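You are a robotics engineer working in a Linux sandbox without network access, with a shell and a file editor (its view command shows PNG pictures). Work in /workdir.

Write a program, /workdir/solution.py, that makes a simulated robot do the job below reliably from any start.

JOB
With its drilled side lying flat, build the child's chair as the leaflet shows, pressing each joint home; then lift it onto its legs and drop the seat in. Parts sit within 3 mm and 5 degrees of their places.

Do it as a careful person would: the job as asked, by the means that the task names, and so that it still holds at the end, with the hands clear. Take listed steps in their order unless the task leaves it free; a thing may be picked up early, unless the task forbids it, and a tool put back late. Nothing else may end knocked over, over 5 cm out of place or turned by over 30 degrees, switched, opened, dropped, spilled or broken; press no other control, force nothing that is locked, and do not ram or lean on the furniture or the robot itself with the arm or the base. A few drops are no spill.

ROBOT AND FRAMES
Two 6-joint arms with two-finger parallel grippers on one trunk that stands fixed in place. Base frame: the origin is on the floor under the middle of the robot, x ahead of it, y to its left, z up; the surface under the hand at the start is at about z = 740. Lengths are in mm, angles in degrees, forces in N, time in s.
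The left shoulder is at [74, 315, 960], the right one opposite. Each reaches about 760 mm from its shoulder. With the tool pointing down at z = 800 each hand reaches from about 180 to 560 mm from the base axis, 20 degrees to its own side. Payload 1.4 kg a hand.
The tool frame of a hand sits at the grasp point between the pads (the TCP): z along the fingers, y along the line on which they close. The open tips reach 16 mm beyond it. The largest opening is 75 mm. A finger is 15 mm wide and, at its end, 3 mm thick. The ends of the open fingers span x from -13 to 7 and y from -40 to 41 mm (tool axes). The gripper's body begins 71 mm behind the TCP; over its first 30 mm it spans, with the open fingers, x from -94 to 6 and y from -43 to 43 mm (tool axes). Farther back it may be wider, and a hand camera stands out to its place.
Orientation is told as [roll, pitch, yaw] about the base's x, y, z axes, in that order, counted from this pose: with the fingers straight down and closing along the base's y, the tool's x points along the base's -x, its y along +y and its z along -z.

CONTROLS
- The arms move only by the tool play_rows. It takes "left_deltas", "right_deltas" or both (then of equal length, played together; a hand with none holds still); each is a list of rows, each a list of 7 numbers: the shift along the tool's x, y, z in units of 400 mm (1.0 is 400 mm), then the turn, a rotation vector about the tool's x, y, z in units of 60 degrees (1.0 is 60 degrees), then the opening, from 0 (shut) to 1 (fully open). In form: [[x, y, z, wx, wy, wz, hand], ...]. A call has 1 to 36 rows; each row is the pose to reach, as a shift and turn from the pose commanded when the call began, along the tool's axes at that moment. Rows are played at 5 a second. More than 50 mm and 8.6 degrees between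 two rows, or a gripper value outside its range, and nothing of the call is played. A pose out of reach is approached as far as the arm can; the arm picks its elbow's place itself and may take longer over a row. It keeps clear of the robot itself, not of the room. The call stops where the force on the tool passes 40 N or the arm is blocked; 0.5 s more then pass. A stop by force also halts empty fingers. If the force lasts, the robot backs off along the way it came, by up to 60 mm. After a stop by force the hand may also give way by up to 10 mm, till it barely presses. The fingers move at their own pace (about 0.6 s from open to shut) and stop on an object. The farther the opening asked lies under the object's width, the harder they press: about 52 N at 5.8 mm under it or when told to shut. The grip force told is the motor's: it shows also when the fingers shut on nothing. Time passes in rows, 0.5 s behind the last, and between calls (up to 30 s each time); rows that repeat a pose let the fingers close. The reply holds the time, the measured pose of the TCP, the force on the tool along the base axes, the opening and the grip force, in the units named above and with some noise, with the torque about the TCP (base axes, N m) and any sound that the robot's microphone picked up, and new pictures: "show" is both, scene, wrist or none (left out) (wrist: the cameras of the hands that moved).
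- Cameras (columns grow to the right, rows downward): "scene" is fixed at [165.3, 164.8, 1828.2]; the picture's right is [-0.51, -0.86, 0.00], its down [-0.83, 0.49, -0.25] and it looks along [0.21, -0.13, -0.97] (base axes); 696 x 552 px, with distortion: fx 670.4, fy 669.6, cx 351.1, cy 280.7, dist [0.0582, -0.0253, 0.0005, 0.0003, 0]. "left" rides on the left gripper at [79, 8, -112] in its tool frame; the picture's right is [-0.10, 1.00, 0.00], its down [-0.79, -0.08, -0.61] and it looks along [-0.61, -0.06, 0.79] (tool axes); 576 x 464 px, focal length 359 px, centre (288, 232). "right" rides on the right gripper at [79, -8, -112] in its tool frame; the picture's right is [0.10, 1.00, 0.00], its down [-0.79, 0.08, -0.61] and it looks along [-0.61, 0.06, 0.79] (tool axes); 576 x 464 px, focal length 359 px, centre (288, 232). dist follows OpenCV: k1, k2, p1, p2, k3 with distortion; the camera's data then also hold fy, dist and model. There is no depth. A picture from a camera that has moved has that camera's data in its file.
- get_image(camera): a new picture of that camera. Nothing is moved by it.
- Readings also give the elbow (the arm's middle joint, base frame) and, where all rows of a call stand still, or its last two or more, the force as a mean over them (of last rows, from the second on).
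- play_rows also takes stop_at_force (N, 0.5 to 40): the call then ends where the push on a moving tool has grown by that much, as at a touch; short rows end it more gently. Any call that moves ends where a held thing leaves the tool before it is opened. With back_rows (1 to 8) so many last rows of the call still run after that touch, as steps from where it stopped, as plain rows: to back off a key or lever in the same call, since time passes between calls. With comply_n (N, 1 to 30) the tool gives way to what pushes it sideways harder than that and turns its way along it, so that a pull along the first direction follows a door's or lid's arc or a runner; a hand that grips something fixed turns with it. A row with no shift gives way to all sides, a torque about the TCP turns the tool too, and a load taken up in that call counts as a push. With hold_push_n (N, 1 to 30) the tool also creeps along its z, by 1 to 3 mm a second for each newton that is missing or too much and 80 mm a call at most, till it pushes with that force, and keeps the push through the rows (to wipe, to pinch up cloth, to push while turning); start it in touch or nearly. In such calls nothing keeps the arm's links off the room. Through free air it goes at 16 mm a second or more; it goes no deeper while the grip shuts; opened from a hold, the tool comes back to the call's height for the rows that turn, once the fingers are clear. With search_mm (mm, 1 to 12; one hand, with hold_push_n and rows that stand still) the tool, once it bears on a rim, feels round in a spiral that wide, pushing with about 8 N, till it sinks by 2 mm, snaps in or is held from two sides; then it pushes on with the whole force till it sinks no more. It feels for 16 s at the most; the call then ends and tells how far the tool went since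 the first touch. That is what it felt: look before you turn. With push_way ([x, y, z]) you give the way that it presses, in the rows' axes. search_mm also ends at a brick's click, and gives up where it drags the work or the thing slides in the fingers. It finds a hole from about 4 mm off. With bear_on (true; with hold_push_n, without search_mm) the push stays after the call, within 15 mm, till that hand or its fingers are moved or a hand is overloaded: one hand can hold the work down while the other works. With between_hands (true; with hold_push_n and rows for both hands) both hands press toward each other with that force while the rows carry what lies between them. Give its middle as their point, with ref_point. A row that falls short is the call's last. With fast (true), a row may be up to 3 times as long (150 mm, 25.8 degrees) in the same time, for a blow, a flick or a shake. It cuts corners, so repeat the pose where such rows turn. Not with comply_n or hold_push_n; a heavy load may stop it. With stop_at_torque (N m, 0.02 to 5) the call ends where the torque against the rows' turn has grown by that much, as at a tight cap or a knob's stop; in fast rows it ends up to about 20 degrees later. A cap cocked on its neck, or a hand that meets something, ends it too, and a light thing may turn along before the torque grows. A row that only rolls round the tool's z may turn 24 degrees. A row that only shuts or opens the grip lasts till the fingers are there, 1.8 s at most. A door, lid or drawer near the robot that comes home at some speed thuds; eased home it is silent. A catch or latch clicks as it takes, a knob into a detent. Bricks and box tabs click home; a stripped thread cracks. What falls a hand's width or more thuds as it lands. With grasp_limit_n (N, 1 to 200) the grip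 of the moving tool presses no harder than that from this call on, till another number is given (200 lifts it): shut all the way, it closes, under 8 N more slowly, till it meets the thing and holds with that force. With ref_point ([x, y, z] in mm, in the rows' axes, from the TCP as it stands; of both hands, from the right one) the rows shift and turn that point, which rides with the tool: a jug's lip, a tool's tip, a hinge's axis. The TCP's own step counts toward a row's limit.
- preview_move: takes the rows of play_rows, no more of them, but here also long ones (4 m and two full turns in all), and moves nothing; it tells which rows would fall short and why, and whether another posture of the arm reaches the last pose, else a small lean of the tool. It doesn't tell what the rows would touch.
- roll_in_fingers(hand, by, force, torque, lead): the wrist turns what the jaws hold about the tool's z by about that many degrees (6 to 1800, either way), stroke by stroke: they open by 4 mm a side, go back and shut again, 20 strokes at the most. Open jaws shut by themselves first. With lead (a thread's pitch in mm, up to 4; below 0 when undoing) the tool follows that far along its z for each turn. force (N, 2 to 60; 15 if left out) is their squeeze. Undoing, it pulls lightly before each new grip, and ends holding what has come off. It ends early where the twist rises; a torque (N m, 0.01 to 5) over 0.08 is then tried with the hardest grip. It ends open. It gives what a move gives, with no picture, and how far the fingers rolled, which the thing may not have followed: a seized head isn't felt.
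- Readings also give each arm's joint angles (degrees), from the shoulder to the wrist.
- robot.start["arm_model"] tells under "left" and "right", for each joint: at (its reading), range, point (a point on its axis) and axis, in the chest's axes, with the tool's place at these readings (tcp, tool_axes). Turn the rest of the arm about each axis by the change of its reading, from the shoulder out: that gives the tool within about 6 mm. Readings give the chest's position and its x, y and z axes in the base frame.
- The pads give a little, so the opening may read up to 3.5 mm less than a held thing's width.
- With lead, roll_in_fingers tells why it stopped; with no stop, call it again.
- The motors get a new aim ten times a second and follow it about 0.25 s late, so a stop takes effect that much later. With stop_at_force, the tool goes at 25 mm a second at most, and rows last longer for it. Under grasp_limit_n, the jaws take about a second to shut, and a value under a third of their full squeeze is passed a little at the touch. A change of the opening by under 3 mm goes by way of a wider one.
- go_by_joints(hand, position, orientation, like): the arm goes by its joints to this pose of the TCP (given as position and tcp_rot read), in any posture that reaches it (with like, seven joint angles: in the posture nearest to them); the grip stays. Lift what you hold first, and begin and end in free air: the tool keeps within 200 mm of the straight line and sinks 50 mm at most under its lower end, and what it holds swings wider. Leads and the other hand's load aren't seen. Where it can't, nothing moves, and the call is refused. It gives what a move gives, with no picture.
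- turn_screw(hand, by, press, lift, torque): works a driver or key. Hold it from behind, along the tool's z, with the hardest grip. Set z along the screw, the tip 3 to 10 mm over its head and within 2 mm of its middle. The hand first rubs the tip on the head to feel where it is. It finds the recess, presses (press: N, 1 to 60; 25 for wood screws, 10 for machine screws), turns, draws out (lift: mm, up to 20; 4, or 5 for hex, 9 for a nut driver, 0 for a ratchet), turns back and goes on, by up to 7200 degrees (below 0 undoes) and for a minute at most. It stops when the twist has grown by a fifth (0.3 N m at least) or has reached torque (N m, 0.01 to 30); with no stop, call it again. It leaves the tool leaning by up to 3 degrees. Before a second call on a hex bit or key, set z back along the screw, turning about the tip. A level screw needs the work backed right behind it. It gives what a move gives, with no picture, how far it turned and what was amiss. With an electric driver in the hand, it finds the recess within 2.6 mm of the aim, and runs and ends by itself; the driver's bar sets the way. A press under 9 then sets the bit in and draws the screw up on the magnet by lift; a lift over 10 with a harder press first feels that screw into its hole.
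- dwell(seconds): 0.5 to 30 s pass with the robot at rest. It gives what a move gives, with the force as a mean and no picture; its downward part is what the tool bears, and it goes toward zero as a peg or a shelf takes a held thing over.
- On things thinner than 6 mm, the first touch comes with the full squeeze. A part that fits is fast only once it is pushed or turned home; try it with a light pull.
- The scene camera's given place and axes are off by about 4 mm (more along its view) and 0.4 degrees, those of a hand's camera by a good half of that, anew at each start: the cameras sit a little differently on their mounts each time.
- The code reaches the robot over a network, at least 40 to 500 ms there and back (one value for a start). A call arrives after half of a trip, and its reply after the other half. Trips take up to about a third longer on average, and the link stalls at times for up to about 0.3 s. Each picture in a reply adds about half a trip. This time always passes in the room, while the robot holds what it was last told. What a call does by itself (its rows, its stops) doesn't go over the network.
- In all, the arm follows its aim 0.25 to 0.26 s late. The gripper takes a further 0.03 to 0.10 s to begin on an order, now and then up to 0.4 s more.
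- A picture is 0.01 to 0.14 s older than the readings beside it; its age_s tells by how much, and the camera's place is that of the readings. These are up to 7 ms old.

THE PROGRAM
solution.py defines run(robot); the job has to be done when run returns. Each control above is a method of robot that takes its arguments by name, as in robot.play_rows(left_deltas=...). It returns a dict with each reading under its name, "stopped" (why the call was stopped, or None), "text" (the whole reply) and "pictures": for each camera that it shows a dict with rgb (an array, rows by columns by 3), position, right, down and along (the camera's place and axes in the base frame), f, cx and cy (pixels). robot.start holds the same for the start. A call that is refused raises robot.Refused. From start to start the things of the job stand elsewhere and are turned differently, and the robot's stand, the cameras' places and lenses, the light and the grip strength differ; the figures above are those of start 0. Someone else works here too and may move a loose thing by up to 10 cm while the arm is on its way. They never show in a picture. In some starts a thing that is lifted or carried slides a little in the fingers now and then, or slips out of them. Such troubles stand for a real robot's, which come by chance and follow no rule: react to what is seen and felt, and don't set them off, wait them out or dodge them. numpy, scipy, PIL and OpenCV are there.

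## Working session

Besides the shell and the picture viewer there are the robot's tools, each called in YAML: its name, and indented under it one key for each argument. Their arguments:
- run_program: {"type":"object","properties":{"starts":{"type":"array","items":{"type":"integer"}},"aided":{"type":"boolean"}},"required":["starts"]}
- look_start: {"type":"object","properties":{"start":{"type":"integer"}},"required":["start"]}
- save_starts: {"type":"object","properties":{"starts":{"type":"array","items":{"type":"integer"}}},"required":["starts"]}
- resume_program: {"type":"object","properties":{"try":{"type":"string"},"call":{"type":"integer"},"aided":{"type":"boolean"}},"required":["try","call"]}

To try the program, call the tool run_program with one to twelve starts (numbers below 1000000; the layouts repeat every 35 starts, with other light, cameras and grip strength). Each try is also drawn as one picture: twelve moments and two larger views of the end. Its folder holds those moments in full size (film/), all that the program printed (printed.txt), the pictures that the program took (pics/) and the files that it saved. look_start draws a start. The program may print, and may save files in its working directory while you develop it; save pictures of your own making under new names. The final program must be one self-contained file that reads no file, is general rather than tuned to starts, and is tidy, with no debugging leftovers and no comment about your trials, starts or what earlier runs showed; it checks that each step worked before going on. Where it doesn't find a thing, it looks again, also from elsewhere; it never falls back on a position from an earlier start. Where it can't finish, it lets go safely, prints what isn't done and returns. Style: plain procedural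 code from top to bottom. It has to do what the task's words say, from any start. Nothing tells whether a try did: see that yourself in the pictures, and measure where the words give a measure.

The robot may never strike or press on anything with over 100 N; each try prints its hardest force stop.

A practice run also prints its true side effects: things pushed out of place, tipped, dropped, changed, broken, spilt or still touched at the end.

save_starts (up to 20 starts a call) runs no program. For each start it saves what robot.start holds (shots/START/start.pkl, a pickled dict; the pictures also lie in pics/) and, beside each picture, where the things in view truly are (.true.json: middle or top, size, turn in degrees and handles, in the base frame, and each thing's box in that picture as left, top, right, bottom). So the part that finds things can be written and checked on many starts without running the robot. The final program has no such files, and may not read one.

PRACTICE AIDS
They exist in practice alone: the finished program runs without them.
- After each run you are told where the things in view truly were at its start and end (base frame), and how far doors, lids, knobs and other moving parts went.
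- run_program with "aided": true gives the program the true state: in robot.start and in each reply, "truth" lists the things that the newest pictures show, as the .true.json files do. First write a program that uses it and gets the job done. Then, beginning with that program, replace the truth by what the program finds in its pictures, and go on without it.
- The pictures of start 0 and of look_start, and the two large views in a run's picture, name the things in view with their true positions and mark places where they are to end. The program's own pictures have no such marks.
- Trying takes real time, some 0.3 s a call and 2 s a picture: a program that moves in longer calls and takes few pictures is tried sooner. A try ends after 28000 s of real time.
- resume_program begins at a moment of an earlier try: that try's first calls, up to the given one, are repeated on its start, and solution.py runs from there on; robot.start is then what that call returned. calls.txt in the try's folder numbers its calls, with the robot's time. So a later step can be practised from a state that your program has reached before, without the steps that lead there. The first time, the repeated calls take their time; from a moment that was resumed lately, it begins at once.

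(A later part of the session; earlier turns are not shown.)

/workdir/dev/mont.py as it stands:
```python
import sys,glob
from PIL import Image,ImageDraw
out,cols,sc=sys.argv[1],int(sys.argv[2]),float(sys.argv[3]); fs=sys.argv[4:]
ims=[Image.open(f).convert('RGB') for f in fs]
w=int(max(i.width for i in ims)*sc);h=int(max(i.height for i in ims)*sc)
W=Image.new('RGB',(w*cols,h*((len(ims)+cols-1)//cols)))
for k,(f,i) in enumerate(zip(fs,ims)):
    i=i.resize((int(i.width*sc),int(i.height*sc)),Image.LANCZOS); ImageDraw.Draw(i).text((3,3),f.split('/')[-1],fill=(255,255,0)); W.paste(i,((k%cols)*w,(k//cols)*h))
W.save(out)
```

```bash
cd /workdir && grep -h -E "threaded|seat down [0-9]|seat left" runs/026_*/notes.txt | cut -c1-130; grep -E "c55[0-4]\]" runs/026_start50/notes.txt | grep view
```

```text
[1843s c498] threaded True [20.6  17.51 -1.13 22.27 17.74 -1.13 21.99 17.62 -1.33] |seat T[403, 197, 949] y-75 t0 d[-2.5 -2.8 12. 
[1853s c501] seat down 6.41 [ 6.56  2.38 -0.07  5.41  2.71 -0.07  5.09  2.54 -0.37] |seat T[418, 200, 933] y-75 t0 d[-3.  -2.8 11.
[1861s c505] seat left [-4.31 -0.97 -0.09  0.06 -0.07 -0.1 ] |seat T[415, 198, 928] y-75 t0 d[-2.  -2.7 10.9] |lower T[390, 315, 9
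[2011s c546] threaded True [26.54 16.9   0.15 25.11 16.27  0.14 25.64 16.59  0.7 ] |seat T[460, 73, 953] y-75 t0 d[ 0.5  1.2 12. ]
[2020s c549] seat down 6.36 [6.46 3.11 0.46 5.71 3.31 0.46 5.52 3.21 0.29] |seat T[473, 77, 933] y-75 t0 d[ 0.1  1.  12. ]
[2027s c553] seat left [-3.83 -2.02 -0.32  0.25 -0.09  0.03] |seat T[470, 76, 928] y-75 t0 d[ 1.   1.  10.8] |lower T[444, 193, 94
[1749s c479] threaded True [22.08 16.34  2.31 23.23 16.15  2.3  23.74 16.24  2.47] |seat T[371, 188, 951] y-75 t1 d[ 1.8  2.8 11.6
[1757s c482] seat down 6.48 [6.6  2.1  1.15 5.32 2.92 1.14 5.25 2.51 0.43] |seat T[384, 193, 933] y-75 t0 d[ 1.6  3.2 11.9]
[1764s c486] seat left [-4.4  -1.38 -0.13  0.06 -0.06 -0.08] |seat T[378, 191, 928] y-75 t0 d[ 2.6  2.9 11.1] |lower T[352, 308, 9
[1802s c518] threaded True [19.95 17.06 -1.15 20.93 17.46 -1.15 21.81 17.25 -1.51] |seat T[458, 243, 949] y-90 t1 d[ 2.5 -2.1 11.4
[1813s c523] seat down 7.03 [ 7.14  3.23 -0.27  6.27  3.4  -0.27  6.09  3.31 -0.42] |seat T[472, 242, 935] y-90 t0 d[ 2.5 -1.9 10.
[1820s c527] seat left [-3.81 -1.23 -0.04  0.1   0.07 -0.06] |seat T[471, 241, 928] y-90 t0 d[ 2.5 -2.5 11.1] |lower T[477, 361, 9
[1660s c496] plan seat left 1.12 17 [ 0.94 -0.32 -0.1 ] [-103.    35.    -4.5] [ -51.   91.   37.  -24.  -31. -104.] [ 32.  33. 12
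[1771s c525] threaded True [25.19 18.34  1.4  24.84 17.92  1.4  25.48 18.13  1.76] |seat T[584, 325, 953] y-104 t0 d[-3.5 -3.6 11.
[1777s c528] seat down 10.07 [10.1   3.15 -0.16  7.18  3.38 -0.18  8.38  3.26 -0.37] |seat T[599, 323, 936] y-105 t1 d[-4.1 -3.5 1
[1785s c532] seat left [-3.63 -0.97 -0.07  0.07  0.22 -0.01] |seat T[596, 322, 928] y-105 t0 d[-1.6 -3.7 11. ] |lower T[633, 437, 
[1683s c510] threaded True [19.97 19.69  1.44 21.27 18.94  1.43 21.19 19.32  2.09] |seat T[512, 272, 949] y-105 t0 d[ 2.  10.1 11.
[1690s c513] seat down 12.02 [11.87  4.34 -1.13  7.27  4.14 -1.18  9.69  4.24 -0.98] |seat T[527, 271, 938] y-105 t1 d[ 2.1 10.1 1
[1701s c515] seat down 8.46 [8.5  2.33 1.93 6.75 3.94 1.91 7.33 3.12 0.5 ] |seat T[527, 269, 935] y-105 t1 d[ 2.6  9.8 11.4]
[1709s c519] seat left [-3.46 -1.38 -0.29  0.11  0.16  0.1 ] |seat T[525, 268, 928] y-105 t0 d[ 3.1 10.4 10.7] |lower T[562, 383, 
[1734s c492] threaded True [22.88 15.7  -1.98 24.05 16.89 -1.98 24.36 16.29 -3.03] |seat T[435, 121, 952] y-75 t0 d[-3.2 -3.  11.1
[1742s c495] seat down 7.62 [7.76 2.49 0.83 5.94 2.96 0.82 6.02 2.72 0.41] |seat T[449, 122, 934] y-75 t0 d[-3.3 -3.6 11.5]
[1749s c499] seat left [-4.08 -1.42 -0.11  0.14 -0.13  0.02] |seat T[446, 121, 928] y-75 t0 d[-3.  -3.5 11.1] |lower T[420, 238, 9
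[1964s c539] threaded True [24.4  18.72 -0.04 23.03 16.72 -0.05 24.72 17.71  1.72] |seat T[518, -25, 952] y-134 t0 d[ 6.4 -0.2 11.
[1975s c544] seat down 6.36 [6.36 2.5  0.87 5.04 3.13 0.87 5.65 2.81 0.32] |seat T[529, -35, 933] y-135 t0 d[ 6.4 -0.3 11.9]
[1982s c548] seat left [-8.09 -1.37  0.25 -0.01  0.13 -0.45] |seat T[524, -32, 928] y-135 t0 d[ 6.8 -0.2 11.5] |lower T[616, 45, 9
[1790s c508] threaded True [19.9  17.75 -1.88 20.78 17.74 -1.88 21.34 17.74 -1.88] |seat T[456, 280, 949] y-90 t0 d[ 2.2  0.3 11.1
[1797s c511] seat down 4.57 [ 4.54  4.05 -0.    4.29  3.95 -0.    4.44  4.    0.08] |seat T[470, 279, 932] y-90 t0 d[ 1.5 -0.6 11.
[1804s c515] seat left [-4.06 -0.67 -0.01  0.01  0.09 -0.46] |seat T[469, 277, 928] y-90 t0 d[ 2.7  0.6 11.2] |lower T[474, 398, 9
[1999s c551]   view 262 left 8 rail 0:0.07
[2011s c553]   view 263 right 5 
[2011s c554]   view 264 scene 6 upper:0.68 rail 4:0.11
```

```bash
cd /workdir && grep -H "heard" runs/02[2-6]_*/notes.txt | grep -v "heard: snap$" | cut -c1-120 | head -30; python3 - <<'F'
import pickle
s,log=pickle.load(open('/workdir/runs/026_start50/log.pkl','rb'))
last={}
for c,(k,kw,r) in enumerate(log,1):
    if c<470: continue
    for t in r.get('truth',[]):
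        if 'pine' in t['name']:
            v=(t['foot_top_z'],t['tilt'])
            if t['tilt']>85 and c<560: print(c,t['centre'],t['foot_top_z'],t['tilt'],t['yaw'])
F
```

```text
runs/026_start38/notes.txt:[1105s c305]    >> heard: thud
runs/026_start38/notes.txt:[1342s c369]    >> heard: thud
runs/026_start50/notes.txt:[1980s c546]    >> heard: pop
513 [599.0, -107.0, 959.0] [937.0, 981.0] 88 135.0
513 [465.0, 30.0, 956.0] [934.0, 978.0] 88 135.0
514 [598.0, -104.0, 934.0] [916.0, 953.0] 90 136.0
514 [461.0, 30.0, 932.0] [913.0, 951.0] 90 136.0
515 [600.0, -106.0, 912.0] [894.0, 930.0] 90 135.0
515 [463.0, 28.0, 912.0] [894.0, 930.0] 90 135.0
516 [600.0, -107.0, 912.0] [893.0, 930.0] 90 135.0
516 [463.0, 28.0, 913.0] [894.0, 931.0] 90 135.0
517 [600.0, -107.0, 912.0] [893.0, 930.0] 90 135.0
517 [463.0, 28.0, 913.0] [894.0, 931.0] 90 135.0
518 [600.0, -107.0, 912.0] [893.0, 930.0] 90 135.0
518 [463.0, 28.0, 913.0] [894.0, 931.0] 90 135.0
519 [600.0, -107.0, 912.0] [893.0, 930.0] 90 135.0
519 [463.0, 28.0, 913.0] [894.0, 931.0] 90 135.0
520 [600.0, -107.0, 912.0] [893.0, 930.0] 90 135.0
520 [463.0, 28.0, 913.0] [894.0, 931.0] 90 135.0
521 [600.0, -107.0, 912.0] [893.0, 930.0] 90 135.0
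521 [463.0, 28.0, 913.0] [894.0, 931.0] 90 135.0
522 [600.0, -107.0, 912.0] [893.0, 930.0] 90 135.0
522 [463.0, 28.0, 913.0] [894.0, 931.0] 90 135.0
523 [600.0, -107.0, 912.0] [893.0, 930.0] 90 135.0
523 [463.0, 28.0, 913.0] [894.0, 931.0] 90 135.0
524 [600.0, -107.0, 912.0] [893.0, 930.0] 90 135.0
524 [463.0, 28.0, 913.0] [894.0, 931.0] 90 135.0
525 [600.0, -107.0, 912.0] [893.0, 930.0] 90 135.0
525 [463.0, 28.0, 913.0] [894.0, 931.0] 90 135.0
526 [600.0, -107.0, 912.0] [893.0, 930.0] 90 135.0
526 [463.0, 28.0, 913.0] [894.0, 931.0] 90 135.0
527 [600.0, -107.0, 912.0] [893.0, 930.0] 90 135.0
527 [463.0, 28.0, 913.0] [894.0, 931.0] 90 135.0
528 [600.0, -107.0, 912.0] [893.0, 930.0] 90 135.0
528 [463.0, 28.0, 913.0] [894.0, 931.0] 90 135.0
529 [600.0, -107.0, 912.0] [893.0, 930.0] 90 135.0
529 [463.0, 28.0, 913.0] [894.0, 931.0] 90 135.0
530 [600.0, -107.0, 912.0] [893.0, 930.0] 90 135.0
530 [463.0, 28.0, 913.0] [894.0, 931.0] 90 135.0
531 [600.0, -107.0, 912.0] [893.0, 930.0] 90 135.0
531 [463.0, 28.0, 913.0] [894.0, 931.0] 90 135.0
532 [600.0, -107.0, 912.0] [893.0, 930.0] 90 135.0
532 [463.0, 28.0, 913.0] [894.0, 931.0] 90 135.0
533 [600.0, -107.0, 912.0] [893.0, 930.0] 90 135.0
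533 [463.0, 28.0, 913.0] [894.0, 931.0] 90 135.0
534 [600.0, -107.0, 912.0] [893.0, 930.0] 90 135.0
534 [463.0, 28.0, 913.0] [894.0, 931.0] 90 135.0
535 [600.0, -107.0, 912.0] [893.0, 930.0] 90 135.0
535 [463.0, 28.0, 913.0] [894.0, 931.0] 90 135.0
536 [600.0, -107.0, 912.0] [893.0, 930.0] 90 135.0
536 [463.0, 28.0, 913.0] [894.0, 931.0] 90 135.0
537 [600.0, -107.0, 912.0] [893.0, 930.0] 90 135.0
537 [463.0, 28.0, 913.0] [894.0, 931.0] 90 135.0
538 [600.0, -107.0, 912.0] [893.0, 930.0] 90 135.0
538 [463.0, 28.0, 913.0] [894.0, 931.0] 90 135.0
539 [600.0, -107.0, 912.0] [893.0, 930.0] 90 135.0
539 [463.0, 28.0, 913.0] [894.0, 931.0] 90 135.0
540 [600.0, -107.0, 912.0] [893.0, 930.0] 90 135.0
540 [463.0, 28.0, 913.0] [894.0, 931.0] 90 135.0
541 [600.0, -107.0, 912.0] [893.0, 930.0] 90 135.0
541 [463.0, 28.0, 913.0] [894.0, 931.0] 90 135.0
542 [600.0, -107.0, 912.0] [893.0, 930.0] 90 135.0
542 [463.0, 28.0, 913.0] [894.0, 931.0] 90 135.0
543 [600.0, -107.0, 912.0] [893.0, 930.0] 90 135.0
543 [463.0, 28.0, 913.0] [894.0, 931.0] 90 135.0
544 [600.0, -107.0, 912.0] [893.0, 930.0] 90 135.0
544 [463.0, 28.0, 913.0] [894.0, 931.0] 90 135.0
545 [600.0, -107.0, 912.0] [894.0, 930.0] 90 135.0
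545 [463.0, 29.0, 912.0] [894.0, 931.0] 90 135.0
546 [600.0, -107.0, 912.0] [893.0, 930.0] 90 135.0
546 [464.0, 28.0, 911.0] [893.0, 930.0] 90 135.0
547 [600.0, -107.0, 912.0] [893.0, 930.0] 90 135.0
547 [463.0, 29.0, 911.0] [891.0, 931.0] 90 135.0
548 [600.0, -107.0, 912.0] [893.0, 930.0] 90 135.0
548 [463.0, 29.0, 911.0] [891.0, 931.0] 90 135.0
549 [600.0, -107.0, 912.0] [893.0, 930.0] 90 135.0
549 [463.0, 29.0, 911.0] [891.0, 931.0] 90 135.0
550 [603.0, -110.0, 912.0] [893.0, 930.0] 90 135.0
550 [468.0, 26.0, 911.0] [890.0, 931.0] 90 135.0
551 [603.0, -110.0, 912.0] [893.0, 930.0] 90 135.0
551 [468.0, 26.0, 911.0] [890.0, 931.0] 90 135.0
552 [603.0, -110.0, 912.0] [893.0, 930.0] 90 135.0
552 [468.0, 26.0, 911.0] [890.0, 931.0] 90 135.0
553 [603.0, -110.0, 912.0] [893.0, 930.0] 90 135.0
553 [468.0, 26.0, 911.0] [890.0, 931.0] 90 135.0
554 [468.0, 26.0, 911.0] [890.0, 931.0] 90 135.0
555 [468.0, 26.0, 911.0] [890.0, 931.0] 90 135.0
556 [472.0, 25.0, 911.0] [890.0, 931.0] 90 134.0
557 [472.0, 25.0, 911.0] [891.0, 931.0] 90 134.0
558 [472.0, 25.0, 911.0] [891.0, 931.0] 90 134.0
559 [472.0, 25.0, 911.0] [891.0, 931.0] 90 134.0
```

```bash
cd /workdir && grep -E "c54[4-8]\]" runs/026_start50/notes.txt | grep -E "view|ease" | cut -c1-200; grep -E "c(48|49|50|51|52)[0-9]\]" runs/026_start50/notes.txt | grep -E " plan|lifted|hover|down" | grep -v way | cut -c1-220; python3 dev/mont.py v/m.png 3 0.72 runs/026_start50/v{259,260,261,262,263,266}_*.jpg
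```

```text
[1975s c544] ease right [-0.3   0.78  2.52] [ 0.03 -0.17 -0.12 -0.41  0.07 -0.3 ] bias [ 0.13  0.03  0.05  0.17 -0.19 -0.43] F [ 1.8  2.4 -2.6]
[1975s c544]   view 258 right 8 seat:1.00 tray:0.70 rail 2:0.63
[1978s c545] ease right [-0.87 -0.94 -0.49] [-0.   -0.17  0.43  0.02 -0.04  0.07] bias [ 0.11 -0.1   0.25 -0.52  0.09  0.08] F [ 1.4  2.4 -1.7]
[1982s c548]   view 259 left 6 
[1982s c548]   view 260 right 7 rail 0:0.04
[1699s c481] plan joint right 0.36 35.0
[1714s c486] plan joint right 0.54 45.0
[1732s c492] plan lower right 0.86 17 [ 0.    0.64 -0.77] [-28. -34. 238.] [ 17.  -1. 107.  70. -41. -81.] [ 19.  14.  90.  61. -39. -65.]
[1778s c497] lifted |lower T[419, -75, 789] y-90 t0 d[ 5.9 -0.4  1.1] [ 397.69 -110.1  1026.87] [-2.6  0.4 -8.4] (array([ 74.72, -18.69,  90.53]), np.float64(9.217781856))
[1785s c498] hover [52.61 18.68 57.04  4.03 -6.69 -1.51] |lower T[374, -79, 806] y-81 t8 d[2.2 0.8 0. ]
[1794s c500] down [-1.3   0.78  1.26  0.17  0.13  0.18] |lower T[321, -107, 749] y-79 t0 d[5.8 0.9 1.3]
[1802s c503] plan lower left 1.86 17 [ 0.   -0.53 -0.85] [-28. -34. 238.] [-63.  79.  46. -32. -75.  85.] [-59.  35.  60.  55.  13.  15.]
[1847s c510] lifted |lower T[319, -111, 785] y-79 t1 d[ 6.3 -0.7  1. ] [ 305.71 -147.94 1023.7 ] [ -2.6   3.  -11.3] (array([62.56, 18.33, 99.93]), np.float64(9.217781856))
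[1869s c513] hover [44.37 -0.2  -2.58 -0.57  1.79  0.51] |lower T[617, 46, 982] y-45 t88 d[ 9.1 -0.2  2.4]
[1876s c515] down [ 4.43  0.66 -0.64  0.21 -0.24 -0.11] |lower T[615, 46, 940] y-45 t90 d[ 9.1 -0.9  4.4]
[1884s c518] plan seat right 1.4 17 [ 0.82  0.56 -0.09] [-103.   -70.    -4.5] [ -31.   58.  112.  -55.  -64. -104.] [ 60.  33. 117. -42.  70. -69.] [ 64.  33. 114. -35.  74. -64.]
[1919s c527] lifted |seat T[675, -380, 863] y-90 t5 d[ 9.7 -2.  12.2] [ 580.71 -451.47  880.97] [ 1.4 -0.8 -4.9] (array([-14.47,   1.47, 103.25]), np.float64(3.1324968))
```

View /workdir/v/m.png

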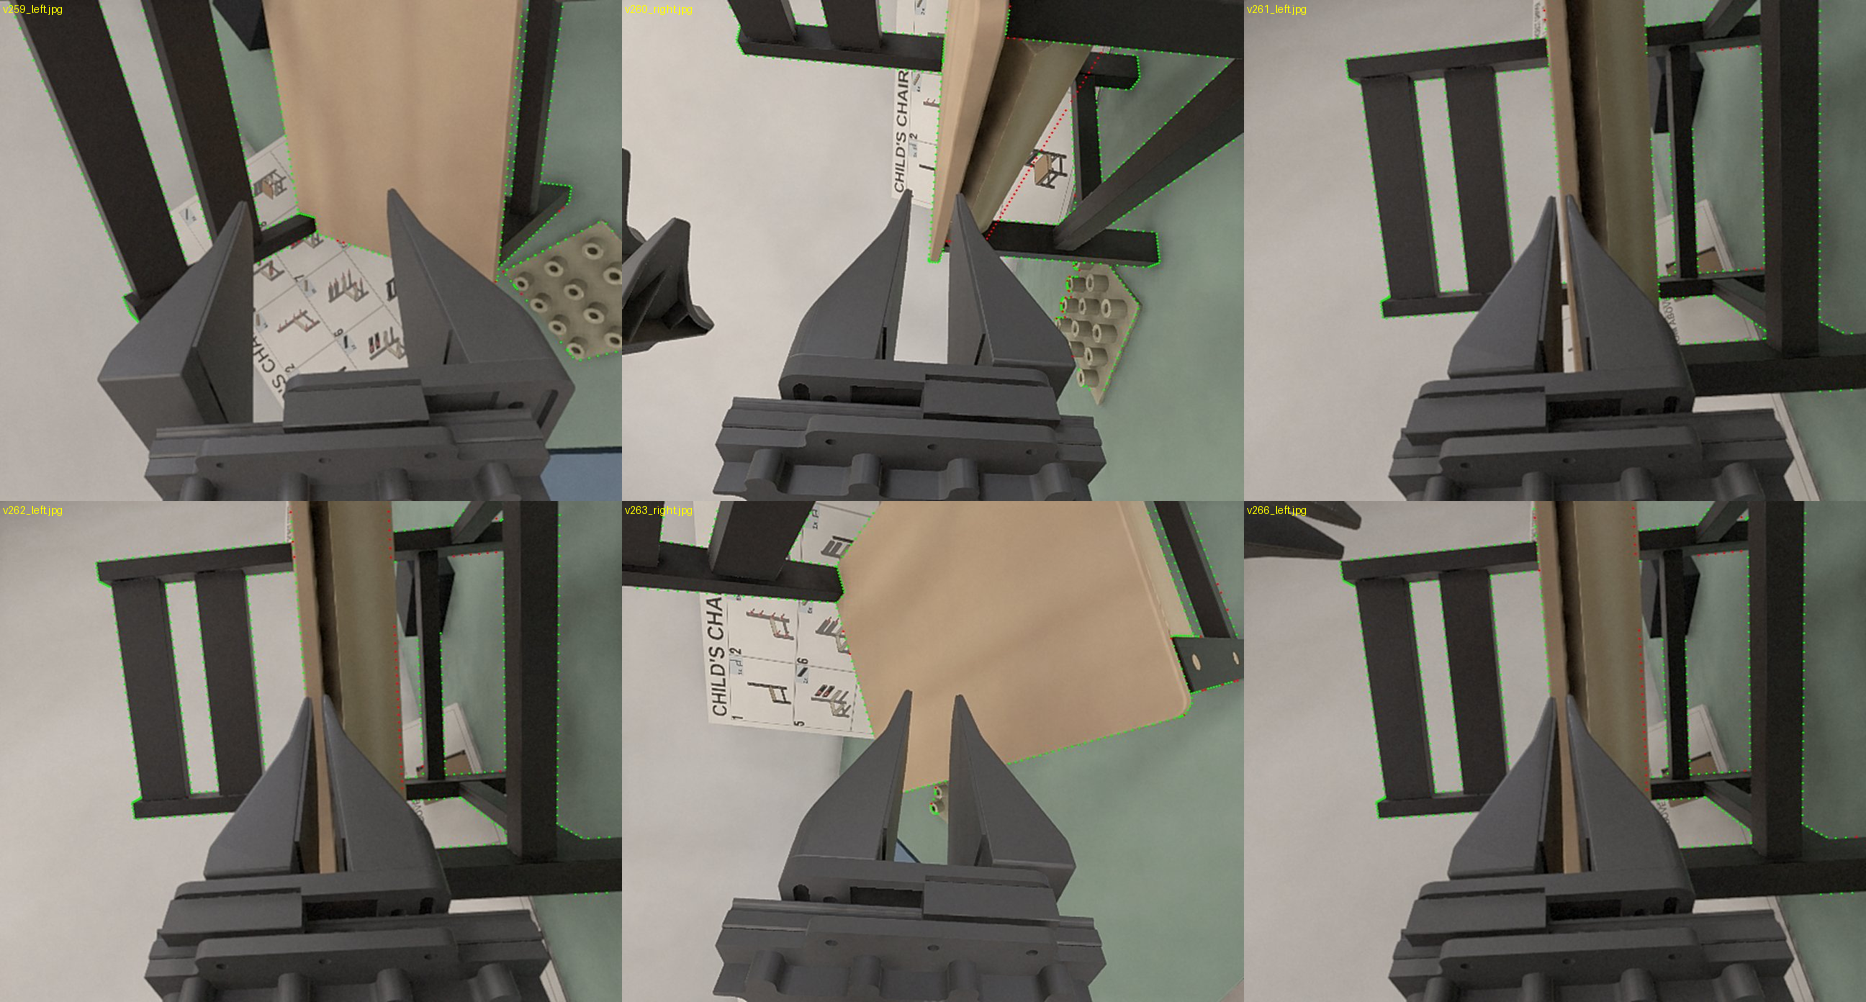

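```bash
cd /workdir && f(){ grep -E "c($2)\]" runs/026_start$1/notes.txt | grep -v cand | cut -c1-${3:-210}; echo; }; f 39 "489|49[0-4]"; f 44 "3[3-6]"; f 46 "44[0-5]"; f 55 "44[4-9]|45[0-9]|46[0-3]" | grep -v -E " ease |view"
```

```text
[1778s c490]    >> right hand out of reach, approached as far as the arm can: row 1 (row 1: the arm would meet the robot's body; short by 3.0 mm and 0.0 degrees)
[1780s c492]    >> right hand out of reach, approached as far as the arm can: row 3 (row 3: the arm would meet the robot's body; short by 3.0 mm and 0.0 degrees)
[1780s c492] SETBACK drop_seat_in () the right arm is held up on its way
[1780s c492] CHECKPOINT setback
[1780s c492] REVIEW []

[145s c33] ease left [0.99 0.36 2.54] [ 0.   -0.38  0.47 -0.49 -0.13 -0.07] bias [ 0.03 -0.11  0.17 -0.16  0.09 -0.08] F [-1.2  1.   0.7]
[145s c33] entered [1.24 0.2  6.6 ] |dowel 0 T[579, -142, 771] y-120 t0 d[ 3.4 10.6 -0.4]
[147s c34] ease left [ 1.36 -0.51  1.59] [-0.01  0.05 -0.26 -0.11  0.09 -0.15] bias [ 0.03 -0.11  0.17 -0.16  0.09 -0.08] F [-3.5  3.3 -0.8]
[147s c34] entered [ 1.51 -0.72 -0.37] |dowel 0 T[579, -143, 764] y-120 t0 d[ 3.7 10.7 -0.4]
[151s c35]    >> stopped in row 12 (left hand): the arm was blocked; the commanded pose is now the measured one
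[151s c35] press 8 [-0.88  0.99  7.26] [ 577.86 -129.77  788.19]

[1489s c440] joint 4 ['snap'] |upper T[376, 37, 987] y-89 t0 d[-1.8 -5.2  0.3]
[1489s c440] plan joint right 0.54 45.0
[1492s c441]   view 217 right 2 
[1496s c442] ease right [-0.46  1.91  0.66] [ 0.1   0.05 -0.17  0.05  0.02  0.13] bias [ 0.05 -0.07  0.08 -0.12 -0.   -0.04] F [-4.4 -2.5 -3.2]
[1499s c443]    >> stopped in row 13 (right hand): the arm was blocked (hand on something outside); the commanded pose is now the measured one
[1499s c443] press 16.97 [-1.26 -0.44 14.18] [ 541.76  -60.75 1015.1 ]
[1502s c445] joint 5 ['snap'] |upper T[376, 37, 987] y-89 t0 d[-1.6 -4.9  0.3]

[1470s c445] joint 5 ['snap'] |-
[1474s c446] pressed [-0.17 -0.2   0.78  0.   -0.04 -0.12]
[1474s c446] CHECKPOINT press_joints
[1474s c446] STEP stand_up ()
[1474s c446] way? plan left 1.74 [-0.81 -0.59 -0.  ] [-26.  -26.  238.5] [-19.96  24.29  85.98  38.12 -11.96 -14.3 ] [-28.68  32.26 110.91 -51.43  51.11 -88.52]
[1474s c446] plan lower left 1.17 17 [ 0.   -0.53 -0.85] [-28. -34. 238.] [-48.  43.  46.  63. -11. -17.] [-43.  38.  54.  67.  22.  43.]
[1517s c449] doubt [0.17 0.28 0.3 ]
[1522s c451] grasped lower 35.5 |lower T[414, -26, 749] y-88 t0 d[-1.2  0.4 -0.2]
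[1525s c452] lifted |lower T[411, -24, 790] y-89 t0 d[-0.5 -0.1  0.5] [ 382.9   -58.48 1028.51] [ -4.2   2.7 -10.5] (array([ 63.33,  18.86, 100.17]), np.float64(9.217781856))
[1525s c452] SETBACK stand_up () the left arm finds no free way
[1525s c452] CHECKPOINT setback
[1531s c454] hover [-1.51  0.48 38.29 -0.01  0.13  0.04] |lower T[412, -25, 787] y-88 t0 d[-0.7 -0.1  0.1]
[1537s c456] down [ 2.07 -1.23  3.9  -0.35 -0.18 -0.01] |lower T[415, -25, 752] y-88 t0 d[-0.1 -1.8  0.7]
[1545s c459] REVIEW []
[1551s c461] way? plan left 1.75 [-0.81 -0.59 -0.  ] [-26.  -26.  238.5] [-19.92  24.25  86.04  38.1  -11.93 -14.27] [-24.54  29.07 116.53 -53.99  63.19 -88.7 ]
[1551s c461] plan lower left 0.76 17 [ 0.   -0.53 -0.85] [-28. -34. 238.] [-47.  28.  71.  52.  -7.  -9.] [-42.  37.  55.  66.  23.  44.]
[1590s c463] doubt [0.16 0.27 0.24]
```

```bash
cd /workdir && f(){ grep -E "c($2)\]" runs/026_start$1/notes.txt | grep -v -E "cand| ease |CHECK" | cut -c1-${3:-170}; echo; }; f 37 "10[1-6]|30[6-9]|31[01]"; f 41 "25[3-7]|49[6-9]|500"
```

```text
[375s c103]   view 59 left 10 
[375s c103] placed 1.0 |dowel 5 T[276, 122, 764] y-164 t0 d[ 0.2  1.8 -0.1] |lower T[391, 28, 749] y-89 t0 d[ 0.8  0.8 -0. ]
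[375s c103] STEP fit_rail (0,)
[375s c103] plan rail 0 left 2.1 17 [ 0.97  0.   -0.26] [-2.  0.  0.] [ -7.  14. 151. -40.  63.  31.] [-71.  68.  51.  57. -14. 102.]
[383s c104]   view 60 left 8 
[386s c105]   view 61 left 8 
[386s c105] doubt [2.99 0.33 0.39]
[386s c106]   view 62 scene 21 
[386s c106] doubt2 [2.99 0.33 0.39]
[386s c106] SETBACK fit_rail (0,) rail 0 is not where it was
[1129s c306] down [-0.89  0.05  0.39  0.34 -0.26  0.01] |rail 4 T[347, -494, 765] y136 t90 d[-1.9 -0.6 -0.2]
[1133s c308]   view 163 right 1 
[1133s c308] plan rail 4 right 1.45 17 [ 0.97  0.   -0.26] [0. 0. 0.] [ 18.  29. 131. -52. -41. -15.] [-21.  40. 107.  37.  16. -68.]
[1142s c309]   view 164 right 1 
[1145s c310]   view 165 right 1 
[1145s c310] doubt [2.2  2.29 0.41]
[1145s c311]   view 166 scene 16 
[1145s c311] doubt2 [2.2  2.29 0.41]
[1145s c311] SETBACK fit_rail (4,) rail 4 is not where it was

[851s c254]   view 140 right 2 
[851s c254] plan rail 5 right 1.45 17 [ 0.97  0.   -0.26] [0. 0. 0.] [ 17.  35. 121. -53. -14.  -3.] [  2.  26. 135.  23.  12. -70.]
[861s c255]   view 141 right 2 rail 4:0.07
[864s c256]   view 142 right 2 rail 4:0.07
[864s c256] doubt [0.88 2.98 0.35]
[864s c257]   view 143 scene 17 
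[864s c257] doubt2 [0.88 2.98 0.35]
[864s c257] SETBACK fit_rail (5,) rail 5 is not where it was
[1660s c496]   view 247 left 6 
[1660s c496] chair [599.34 318.78] 165.0 0.68
[1660s c496] STEP drop_seat_in ()
[1660s c496] plan seat left 1.12 17 [ 0.94 -0.32 -0.1 ] [-103.    35.    -4.5] [ -51.   91.   37.  -24.  -31. -104.] [ 32.  33. 120. -49.  64. -83.] [ 35.  30. 125. -48. 
[1672s c498]   view 248 left 1 
[1676s c499]   view 249 left 1 
[1676s c499] doubt [2.36 2.19 0.15]
[1676s c500]   view 250 scene 9 seat:0.36 tray:0.67
[1676s c500] doubt2 [2.36 2.19 0.15]
[1676s c500] SETBACK drop_seat_in () seat is not where it was
```

```bash
cd /workdir; wc -l src/*.py; cat dev/mk.sh dev/final.sh dev/full.py dev/sub.py
```

```text
   140 src/a_geometry.py
   105 src/b_arm.py
   168 src/c_belief.py
   277 src/d_vision.py
   147 src/d_zfind.py
   296 src/e_motion.py
   240 src/f_look.py
   350 src/g_handle.py
   520 src/h_build.py
    99 src/i_run.py
  2342 total
#!/bin/bash
# usage: mk.sh experiment.py
cd /workdir; (echo 'import os; os.environ["OMP_NUM_THREADS"]=os.environ["OPENBLAS_NUM_THREADS"]="1"'; cat src/[a-y]_*.py dev/trace.py dev/$1; cat <<'F'

def run(robot):
    import traceback
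    t0=_time.time()
    try: main(Logged(robot))
    except Exception: note(traceback.format_exc()); print(traceback.format_exc()[-500:])
    finally:
        note('wall',_time.time()-t0,'cpu',_time.process_time()); checkpoint('end'); _pk.dump((robot.start,DEV['log']),open('log.pkl','wb'))
F
) > solution.py; python3 -m py_compile solution.py
#!/bin/bash
cd /workdir; cat src/[a-y]_*.py | grep -v '#DEV' > /tmp/final.py && python3 - <<'F'
import re
s=open('/tmp/final.py').read().rstrip()+'\n'
open('/workdir/solution.py','w').write(s)
F
python3 -m py_compile solution.py && ! grep -n -E "note\(|checkpoint|truth|DEV" solution.py; wc solution.py
main = run
def sub(f,a,b):
    f='/workdir/'+(f if '.' in f else f'src/{f}.py'); s=open(f).read(); assert s.count(a)==1,(f,a,s.count(a)); open(f,'w').write(s.replace(a,b))
def between(f,a,b,new):
    f='/workdir/'+(f if '.' in f else f'src/{f}.py'); s=open(f).read(); assert s.count(a)==1,(f,a,s.count(a)); i=s.index(a); j=s.index(b,i+1) if b else len(s); open(f,'w').write(s[:i]+new+s[j:])
```

```bash
cd /workdir; cat src/a_geometry.py src/b_arm.py src/c_belief.py
```

```text
"""Builds the child's chair on its side, stands it on its legs and drops the seat in.

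One Kalman filter holds the places of all parts and the errors of the arms and cameras. It is
fed by matching the parts' outlines with the edges in the pictures. Lengths are mm, angles rad.
"""
import contextlib
import itertools

import cv2
import numpy as np
from scipy.spatial import ConvexHull
from scipy.spatial.transform import Rotation

DEG = np.pi / 180
TABLE = 740.0
UP = np.array([0.0, 0.0, 1.0])
RANDOM = np.random.default_rng(0)


class Mishap(Exception):
    """A step did not work out."""


# ---------------------------------------------------------------- geometry


def rot(axis, angle):
    c, s = np.cos(angle), np.sin(angle)
    if axis == 0:
        return np.array([[1, 0, 0], [0, c, -s], [0, s, c]])
    if axis == 1:
        return np.array([[c, 0, s], [0, 1, 0], [-s, 0, c]])
    return np.array([[c, -s, 0], [s, c, 0], [0, 0, 1]])


def pose(R, p=(0, 0, 0)):
    T = np.eye(4)
    T[:3, :3], T[:3, 3] = R, p
    return T


def shift(x, y, z):
    T = np.eye(4)
    T[:3, 3] = x, y, z
    return T


def turns(n):
    """A full turn about z in n equal steps."""
    return [pose(rot(2, 2 * np.pi * k / n)) for k in range(n)]


def inv(T):
    return pose(T[:3, :3].T, -T[:3, :3].T @ T[:3, 3])


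def apply(T, points):
    return np.asarray(points, float) @ T[:3, :3].T + T[:3, 3]


def twist(v):
    """The pose that a shift v[:3] and a rotation vector v[3:] make."""
    return pose(cv2.Rodrigues(np.array(v[3:], float))[0], v[:3])


def untwist(T):
    return np.r_[T[:3, 3], Rotation.from_matrix(T[:3, :3]).as_rotvec()]


def adjoint(T):
    """Carries a small motion from the frame T into the frame that T is given in."""
    x, y, z = T[:3, 3]
    A = np.zeros((6, 6))
    A[:3, :3] = A[3:, 3:] = T[:3, :3]
    A[:3, 3:] = np.array([[0, -z, y], [z, 0, -x], [-y, x, 0]]) @ T[:3, :3]
    return A


def apart(A, B):
    """Distance and angle between two poses."""
    v = untwist(inv(A) @ B)
    return np.linalg.norm(v[:3]), np.linalg.norm(v[3:])


def heading(T):
    return np.arctan2(T[1, 0], T[0, 0])


def wrapped(angle, period=2 * np.pi):
    return (angle + period / 2) % period - period / 2


# ---------------------------------------------------------------- shapes

MAT, DARK, PALE, CARD, OTHER = range(5)


def solid(corners, colour):
    """A convex body: its faces, its edges and points strung along these."""
    corners = np.array(corners, float)
    planes = np.unique(ConvexHull(corners).equations.round(5) + 0.0, axis=0)
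    on = np.abs(corners @ planes[:, :3].T + planes[:, 3]) < 0.03
    edges, points = [], []
    for a, b in itertools.combinations(range(len(planes)), 2):
        ends = np.flatnonzero(on[:, a] & on[:, b])
        if len(ends) == 2:
            p, q = corners[ends]
            edges.append((*ends, a, b))
            points.append(np.linspace(p, q, min(int(np.linalg.norm(q - p) / 7), 60) + 2))
    middle = corners.mean(0)
    return {"corners": corners, "planes": planes, "edges": np.array(edges), "colour": colour,
            "points": np.unique(np.vstack(points), axis=0), "middle": middle,
            "radius": np.linalg.norm(corners - middle, axis=1).max()}


def box(x, y, z, colour=OTHER):
    """Each extent is a pair of limits or half a width."""
    return solid(list(itertools.product(*[e if np.ndim(e) else (-e, e) for e in (x, y, z)])), colour)


def turned(profile, colour, x=0, y=0):
    """A round body from (radius, height) pairs."""
    return solid([(x + r * np.cos(a), y + r * np.sin(a), z)
                  for r, z in profile for a in np.arange(12) * np.pi / 6], colour)


# A side frame: x from the feet to the top of the back, y towards the chair's front.
FRAME = [box(200, (-110, -82.1), 9, DARK), box((-200, -10), (82.1, 110), 9, DARK),
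         box((-46.1, -10.1), 82.1, (-7, 8.1), PALE), box((-154.8, -135.2), 82.1, (-7.8, 7.2), DARK)]
HOLES = np.array([(-28, 96), (-28, -96), (-115, 96), (-115, -96), (85, -96), (168, -96)], float)
RAIL_WIDTHS = (36, 36, 18, 18, 48, 48)
RAILS = {w: [box(w / 2, 9, 110, PALE if w == 36 else DARK)] for w in RAIL_WIDTHS}
DOWEL = [turned([(3, -20), (4.05, -18.5), (4.05, 18.5), (3, 20)], PALE)]
SOCKETS = np.array(list(itertools.product((-45, 0, 45), (-48, -16, 16, 48))), float)
TRAY = [box(65, 68, (3.5, 4.8), CARD)] + [turned([(9, 4), (9, 21)], CARD, x, y) for x, y in SOCKETS]
# The seat: x towards the chair's back, the origin in the middle of its top.
SEAT = [solid([(x, s * y, z) for x, y in ((-112, 123), (-107, 128), (83.5, 128)) for s in (-1, 1) for z in (-9, 0)], PALE),
        box((83.5, 112), 108, (-9, 0), PALE), box(78, (92, 109), (-23, -9)), box(78, (-109, -92), (-23, -9))]
SEAT_STAND = [box(48, 55, (-69, -9))]

# ---------------------------------------------------------------- the arms

SIDE = {"left": 1, "right": -1}
PARTNER = {"left": "right", "right": "left"}
AXES = (2, 1, 1, 1, 0, 2)
LOW = np.array([-148, -88, 22, -88, -88, -118]) * DEG
HIGH = np.array([148, 118, 175, 88, 88, 118]) * DEG
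STIFFNESS = np.array([80, 80, 80, 10, 10, 10]) * 1000.0
MOST_GIVE = np.array([9.5, 9.5, 9.5, 11.8, 11.8, 11.8]) * DEG
MOST_LAG = np.array([70, 14.5 * DEG])
TCP = np.array([44, 0, 166.3])
MASSES = ((1, 1.3, (0, 0, 132)), (2, 0.9, (-55, 0, 122)), (3, 0.45, (-30, 0, 55)),
          (4, 0.35, (0, 0, 10)), (5, 0.6, (10, 0, 75)))
LINKS = {1: [box(36, 36, (0, 230)), box(45, 48, (215, 305))],
         2: [box((-95, -25), 36, (-30, 280))],
         3: [box((-72, 32), 34, (-32, 42)), box((-102, 32), 32, (42, 106))],
         6: [box((-76, -12), 32, (-196, -101)), box((-94, 6), 48, (-101, -69)), box((-16, 100), 14, (-132, -114)),
             box((70, 104), 24, (-138, -104))]}
FINGERS = {s: [solid([(x, s * y, z) for x, z, thick in ((7, 16, 2.5), (-4, 16, 2.5), (7, -15, 7.5), (-30, -15, 7.5))
                      for y in (0, thick)], OTHER),
               solid([(x, s * y, z) for x, z, thick in ((7, -15, 7.5), (-30, -15, 7.5), (7, -53, 24), (-66, -53, 24),
                                                        (7, -69, 24), (-80, -69, 24)) for y in (0, thick)], OTHER)]
           for s in (-1, 1)}
FINGERS[-1].append(box((-10, 8), (0, 38), (-76, -63)))
TRUNK = [box((-80, 160), 450, (825, 872)), box((-90, -10), 40, (872, 1700))]


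def shoulder(hand):
    return np.array([60.0, 300 * SIDE[hand], 960])


def fingers(T, gap):
    return [(T @ shift(0, s * gap / 2, 0), FINGERS[s]) for s in (-1, 1)]


def chain(hand, q):
    """The frames of the six links and of the tool."""
    frames = [pose(rot(2, q[0]), shoulder(hand))]
    for k, offset in enumerate(((20, 0, 0), (0, 0, 264), (-60, 0, 245), (0, 0, 74), (0, 0, 0)), 1):
        frames.append(frames[-1] @ pose(rot(AXES[k], q[k]), offset))
    return frames + [frames[-1] @ shift(*TCP)]


def forward(hand, q):
    return chain(hand, q)[6]


def inverse(hand, T):
    """Joint angles for a tool pose; a pose too far away gives a stretched elbow."""
    w = T[:3, 3] - T[:3, :3] @ TCP - shoulder(hand)
    swing = np.arctan2(w[1], w[0])
    M = rot(2, -swing) @ T[:3, :3]
    pitch = np.arctan2(M[0, 2], M[2, 2]) % (2 * np.pi)
    r, h = np.hypot(w[0], w[1]) - 20 - 74 * np.sin(pitch), w[2] - 74 * np.cos(pitch)
    fore = np.hypot(60, 245)
    bend = np.arccos(np.clip((r * r + h * h - 264 ** 2 - fore ** 2) / (2 * 264 * fore), -1, 1))
    upper = np.arctan2(r, h) - np.arctan2(fore * np.sin(bend), 264 + fore * np.cos(bend))
    elbow = bend + np.arctan2(60, 245)
    return np.array([swing, upper, elbow, pitch - upper - elbow,
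                     -np.arcsin(np.clip(M[1, 2], -1, 1)), np.arctan2(M[1, 0], M[1, 1])])


def leeway(q):
    """How far the joint nearest to its end is from it."""
    return min((q - LOW).min(), (HIGH - q).min())


def screws(frames):
    """The small motion about the base's origin that each joint makes, as columns."""
    frames = np.array(frames[:6])
    axes, points = frames[np.arange(6), :3, AXES].T, frames[:, :3, 3].T
    return np.vstack([points[[1, 2, 0]] * axes[[2, 0, 1]] - points[[2, 0, 1]] * axes[[1, 2, 0]], axes])


def torques(frames, point, force):
    return screws(frames).T @ np.r_[force, np.cross(point, force)]


def error_terms(hand, q, slack):
    """The true joint angles are the readings plus these terms times an arm's unknowns:
    offset, sag, backlash, scale error and a remainder that changes from move to move."""
    frames = chain(hand, q)
    motions, weight = screws(frames), np.zeros(6)
    for k, kg, centre in MASSES:
        x, y, _ = apply(frames[k], centre)
        weight[:k + 1] += kg * 0.00981 * np.dot((-1, -y, x), motions[2:5, :k + 1])
    return np.tile(np.eye(6), 5) * np.concatenate([np.ones(6), weight, np.clip(slack + weight / 0.05, -1, 1), q, np.ones(6)])


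def camera_mount(hand):
    s = SIDE[hand]
    axes = [[-0.0975 * s, 0.9952, 0], [-0.7869, -0.0771 * s, -0.6123], [-0.6094, -0.0597 * s, 0.7906]]
    return pose(Rotation.from_matrix(np.transpose(axes)).as_matrix(), (79.1, 7.8 * s, -111.5))


def tool_pose(point, yaw, lean, roll=0.0):
    """Lean 0 points the fingers down, a quarter turn points them level along yaw."""
    return pose(rot(2, yaw) @ rot(1, np.pi - lean) @ rot(2, roll), point)


def bearing(hand, point):
    d = point - shoulder(hand)
    return np.arctan2(d[1], d[0])


# ---------------------------------------------------------------- what is known

THINGS = {}
ARMS = {}
LENSES = {}
BELIEF = {"mean": np.zeros(0), "cov": np.zeros((0, 0))}
WOBBLE = np.array([0.06, 0.04, 0.05, 0.12, 0.1, 0.1]) * DEG


def spread(mm, degrees):
    return np.r_[np.broadcast_to(mm, 3), np.broadcast_to(degrees, 3) * DEG]


def lying(mm, degrees):
    return spread((mm, mm, 0.1), (0.03, 0.03, degrees))


def add_unknowns(sigma):
    n = len(BELIEF["mean"])
    BELIEF["mean"] = np.pad(BELIEF["mean"], (0, len(sigma)))
    BELIEF["cov"] = np.pad(BELIEF["cov"], (0, len(sigma)))
    BELIEF["cov"][n:, n:] = np.diag(np.square(sigma))
    return slice(n, n + len(sigma))


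def true_joints(hand, q, slack=0.0):
    return q + error_terms(hand, q, slack) @ BELIEF["mean"][ARMS[hand]["at"]]


def where(name):
    """The pose in the base frame of a thing, a hand or a camera."""
    if name is None:
        return np.eye(4)
    if name in ARMS:
        arm = ARMS[name]
        return where(name + " base") @ forward(name, arm["q"] + arm["terms"] @ BELIEF["mean"][arm["at"]])
    thing = THINGS[name]
    return where(thing["parent"]) @ thing["T"] @ twist(BELIEF["mean"][thing["at"]])


def sensitivity(name):
    """How a pose moves, about the base's origin, with each unknown."""
    if name is None:
        return np.zeros((6, len(BELIEF["mean"])))
    if name in ARMS:
        arm = ARMS[name]
        J = sensitivity(name + " base")
        frames = chain(name, arm["q"] + arm["terms"] @ BELIEF["mean"][arm["at"]])
        J[:, arm["at"]] += adjoint(where(name + " base")) @ screws(frames) @ arm["terms"]
        return J
    J = sensitivity(THINGS[name]["parent"])
    J[:, THINGS[name]["at"]] += adjoint(where(name))
    return J


def loosen(name, sigma, frame=None):
    """Allows for an unknown motion of a thing, along and about the axes of a frame."""
    T, at = where(name), THINGS[name]["at"]
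    A = adjoint(inv(T) @ (shift(*T[:3, 3]) if frame is None else frame)) * sigma
    BELIEF["cov"][at, at] += A @ A.T


def put(name, T, sigma, parent=None, solids=()):
    """Enters a thing at a pose relative to its parent, forgetting where it was."""
    if name not in THINGS:
        THINGS[name] = {"at": add_unknowns(np.zeros(6)), "solids": solids}
    at = THINGS[name]["at"]
    THINGS[name].update(T=T, parent=parent, lost=False, suspect=False)
    BELIEF["mean"][at] = BELIEF["cov"][at] = BELIEF["cov"][:, at] = 0
    loosen(name, sigma)


def attach(name, parent):
    """From now on the thing moves with this parent."""
    T, thing = where(name), THINGS[name]
    A = adjoint(inv(T)) @ (sensitivity(name) - sensitivity(parent))
    BELIEF["cov"][thing["at"]] = A @ BELIEF["cov"]
    BELIEF["cov"][:, thing["at"]] = BELIEF["cov"] @ A.T
    thing.update(T=inv(where(parent)) @ T, parent=parent)


def relabel(name, S):
    """Turns the frame of a symmetric thing within the thing."""
    A, at = adjoint(inv(S)), THINGS[name]["at"]
    BELIEF["cov"][at] = A @ BELIEF["cov"][at]
    BELIEF["cov"][:, at] = BELIEF["cov"][:, at] @ A.T
    THINGS[name]["T"] = THINGS[name]["T"] @ S


def doubt(name, other, point):
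    """The standard deviations of a point of one thing relative to another, along the base's axes."""
    J = (adjoint(shift(*-point)) @ (sensitivity(name) - sensitivity(other)))[:3]
    return np.sqrt(np.abs(np.diag(J @ BELIEF["cov"] @ J.T)))


def rides_on(name, carrier):
    while name in THINGS and name != carrier:
        name = THINGS[name]["parent"]
    return name == carrier


def bodies():
    return [name for name, thing in THINGS.items() if thing["solids"] and not thing["lost"]]


def parts_known():
    return [name for name in bodies() if THINGS[name]["solids"][0]["colour"] != OTHER]


def arm_shapes(hand, q, gap):
    """The (pose, solids) pairs of an arm at these true joint angles; the gripper's body comes first."""
    base = where(hand + " base")
    frames = [base @ T for T in chain(hand, q)]
    return [(frames[k], LINKS[k]) for k in (6, 3, 2, 1)] + fingers(frames[6], gap)


def present_arm(hand):
    arm = ARMS[hand]
    return arm_shapes(hand, arm["q"] + arm["terms"] @ BELIEF["mean"][arm["at"]], arm["gap"])


def joints_for(hand, T):
    """The joint readings at which the tool truly has this pose."""
    q = inverse(hand, inv(where(hand + " base")) @ T)
    return 2 * q - true_joints(hand, q)


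def read_pose(reply, hand):
    R = Rotation.from_euler("xyz", reply[hand + "_tcp_rot"], degrees=True).as_matrix()
    return pose(R @ rot(1, np.pi), reply[hand + "_position"])


def take_readings(reply):
    for hand, arm in ARMS.items():
        q = inverse(hand, read_pose(reply, hand))
        moved = q - arm["q"]
        keep = np.exp(-np.abs(moved).max() / (15 * DEG)) * (0.8 if np.abs(moved).max() > 0.3 * DEG else 0.97)
        last = slice(arm["at"].stop - 6, arm["at"].stop)
        BELIEF["mean"][last] *= keep
        BELIEF["cov"][last] *= keep
        BELIEF["cov"][:, last] *= keep
        BELIEF["cov"][last, last] += np.diag(WOBBLE ** 2) * (1 - keep ** 2)
        slack = np.clip(arm["slack"] - moved / (0.13 * DEG), -1, 1)
        arm.update(q=q, slack=slack, terms=error_terms(hand, q, slack), gap=reply[hand + "_finger_gap"],
                   force=np.array(reply.get(hand + "_mean force", reply[hand + "_force"])))


def begin_belief(start):
    scene = start["pictures"]["scene"]
    axes = Rotation.from_matrix(np.transpose([scene["right"], scene["down"], scene["along"]])).as_matrix()
    put("scene camera", pose(axes, scene["position"]), spread(5, 0.4))
    put("trunk", np.eye(4), np.zeros(6), solids=TRUNK)
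    for hand in SIDE:
        q = inverse(hand, read_pose(start, hand))
        sigma = np.r_[1, 1, 1, 2.5, 2.5, 2.5, 0, 0.06, 0.06, 0.4, 0.4, 0.4, [0.08] * 6, [0.25] * 6] * DEG
        at = add_unknowns(np.r_[sigma, WOBBLE])
        BELIEF["mean"][at][12:18] = np.array([0.13, 0, 0, 0.1, 0.05, 0.05]) * DEG
        ARMS[hand] = {"at": at, "q": q, "aim": q, "slack": np.zeros(6), "bias": np.zeros(6), "opening": 75.0,
                      "holds": None, "adrift": False, "burden": (np.zeros(3), 0.0)}
        put(hand + " base", np.eye(4), np.zeros(6))
        loosen(hand + " base", spread(6, (0.5, 0.5, 0.1)), shift(*shoulder(hand)))
    take_readings(start)
    for hand in SIDE:
        put(hand + " camera", camera_mount(hand), spread(2.3, 0.15), hand)
    for camera in ("scene", "left", "right"):
        LENSES[camera] = {"at": add_unknowns([0.002, 0.4, 0.3]), "mat": None}
```

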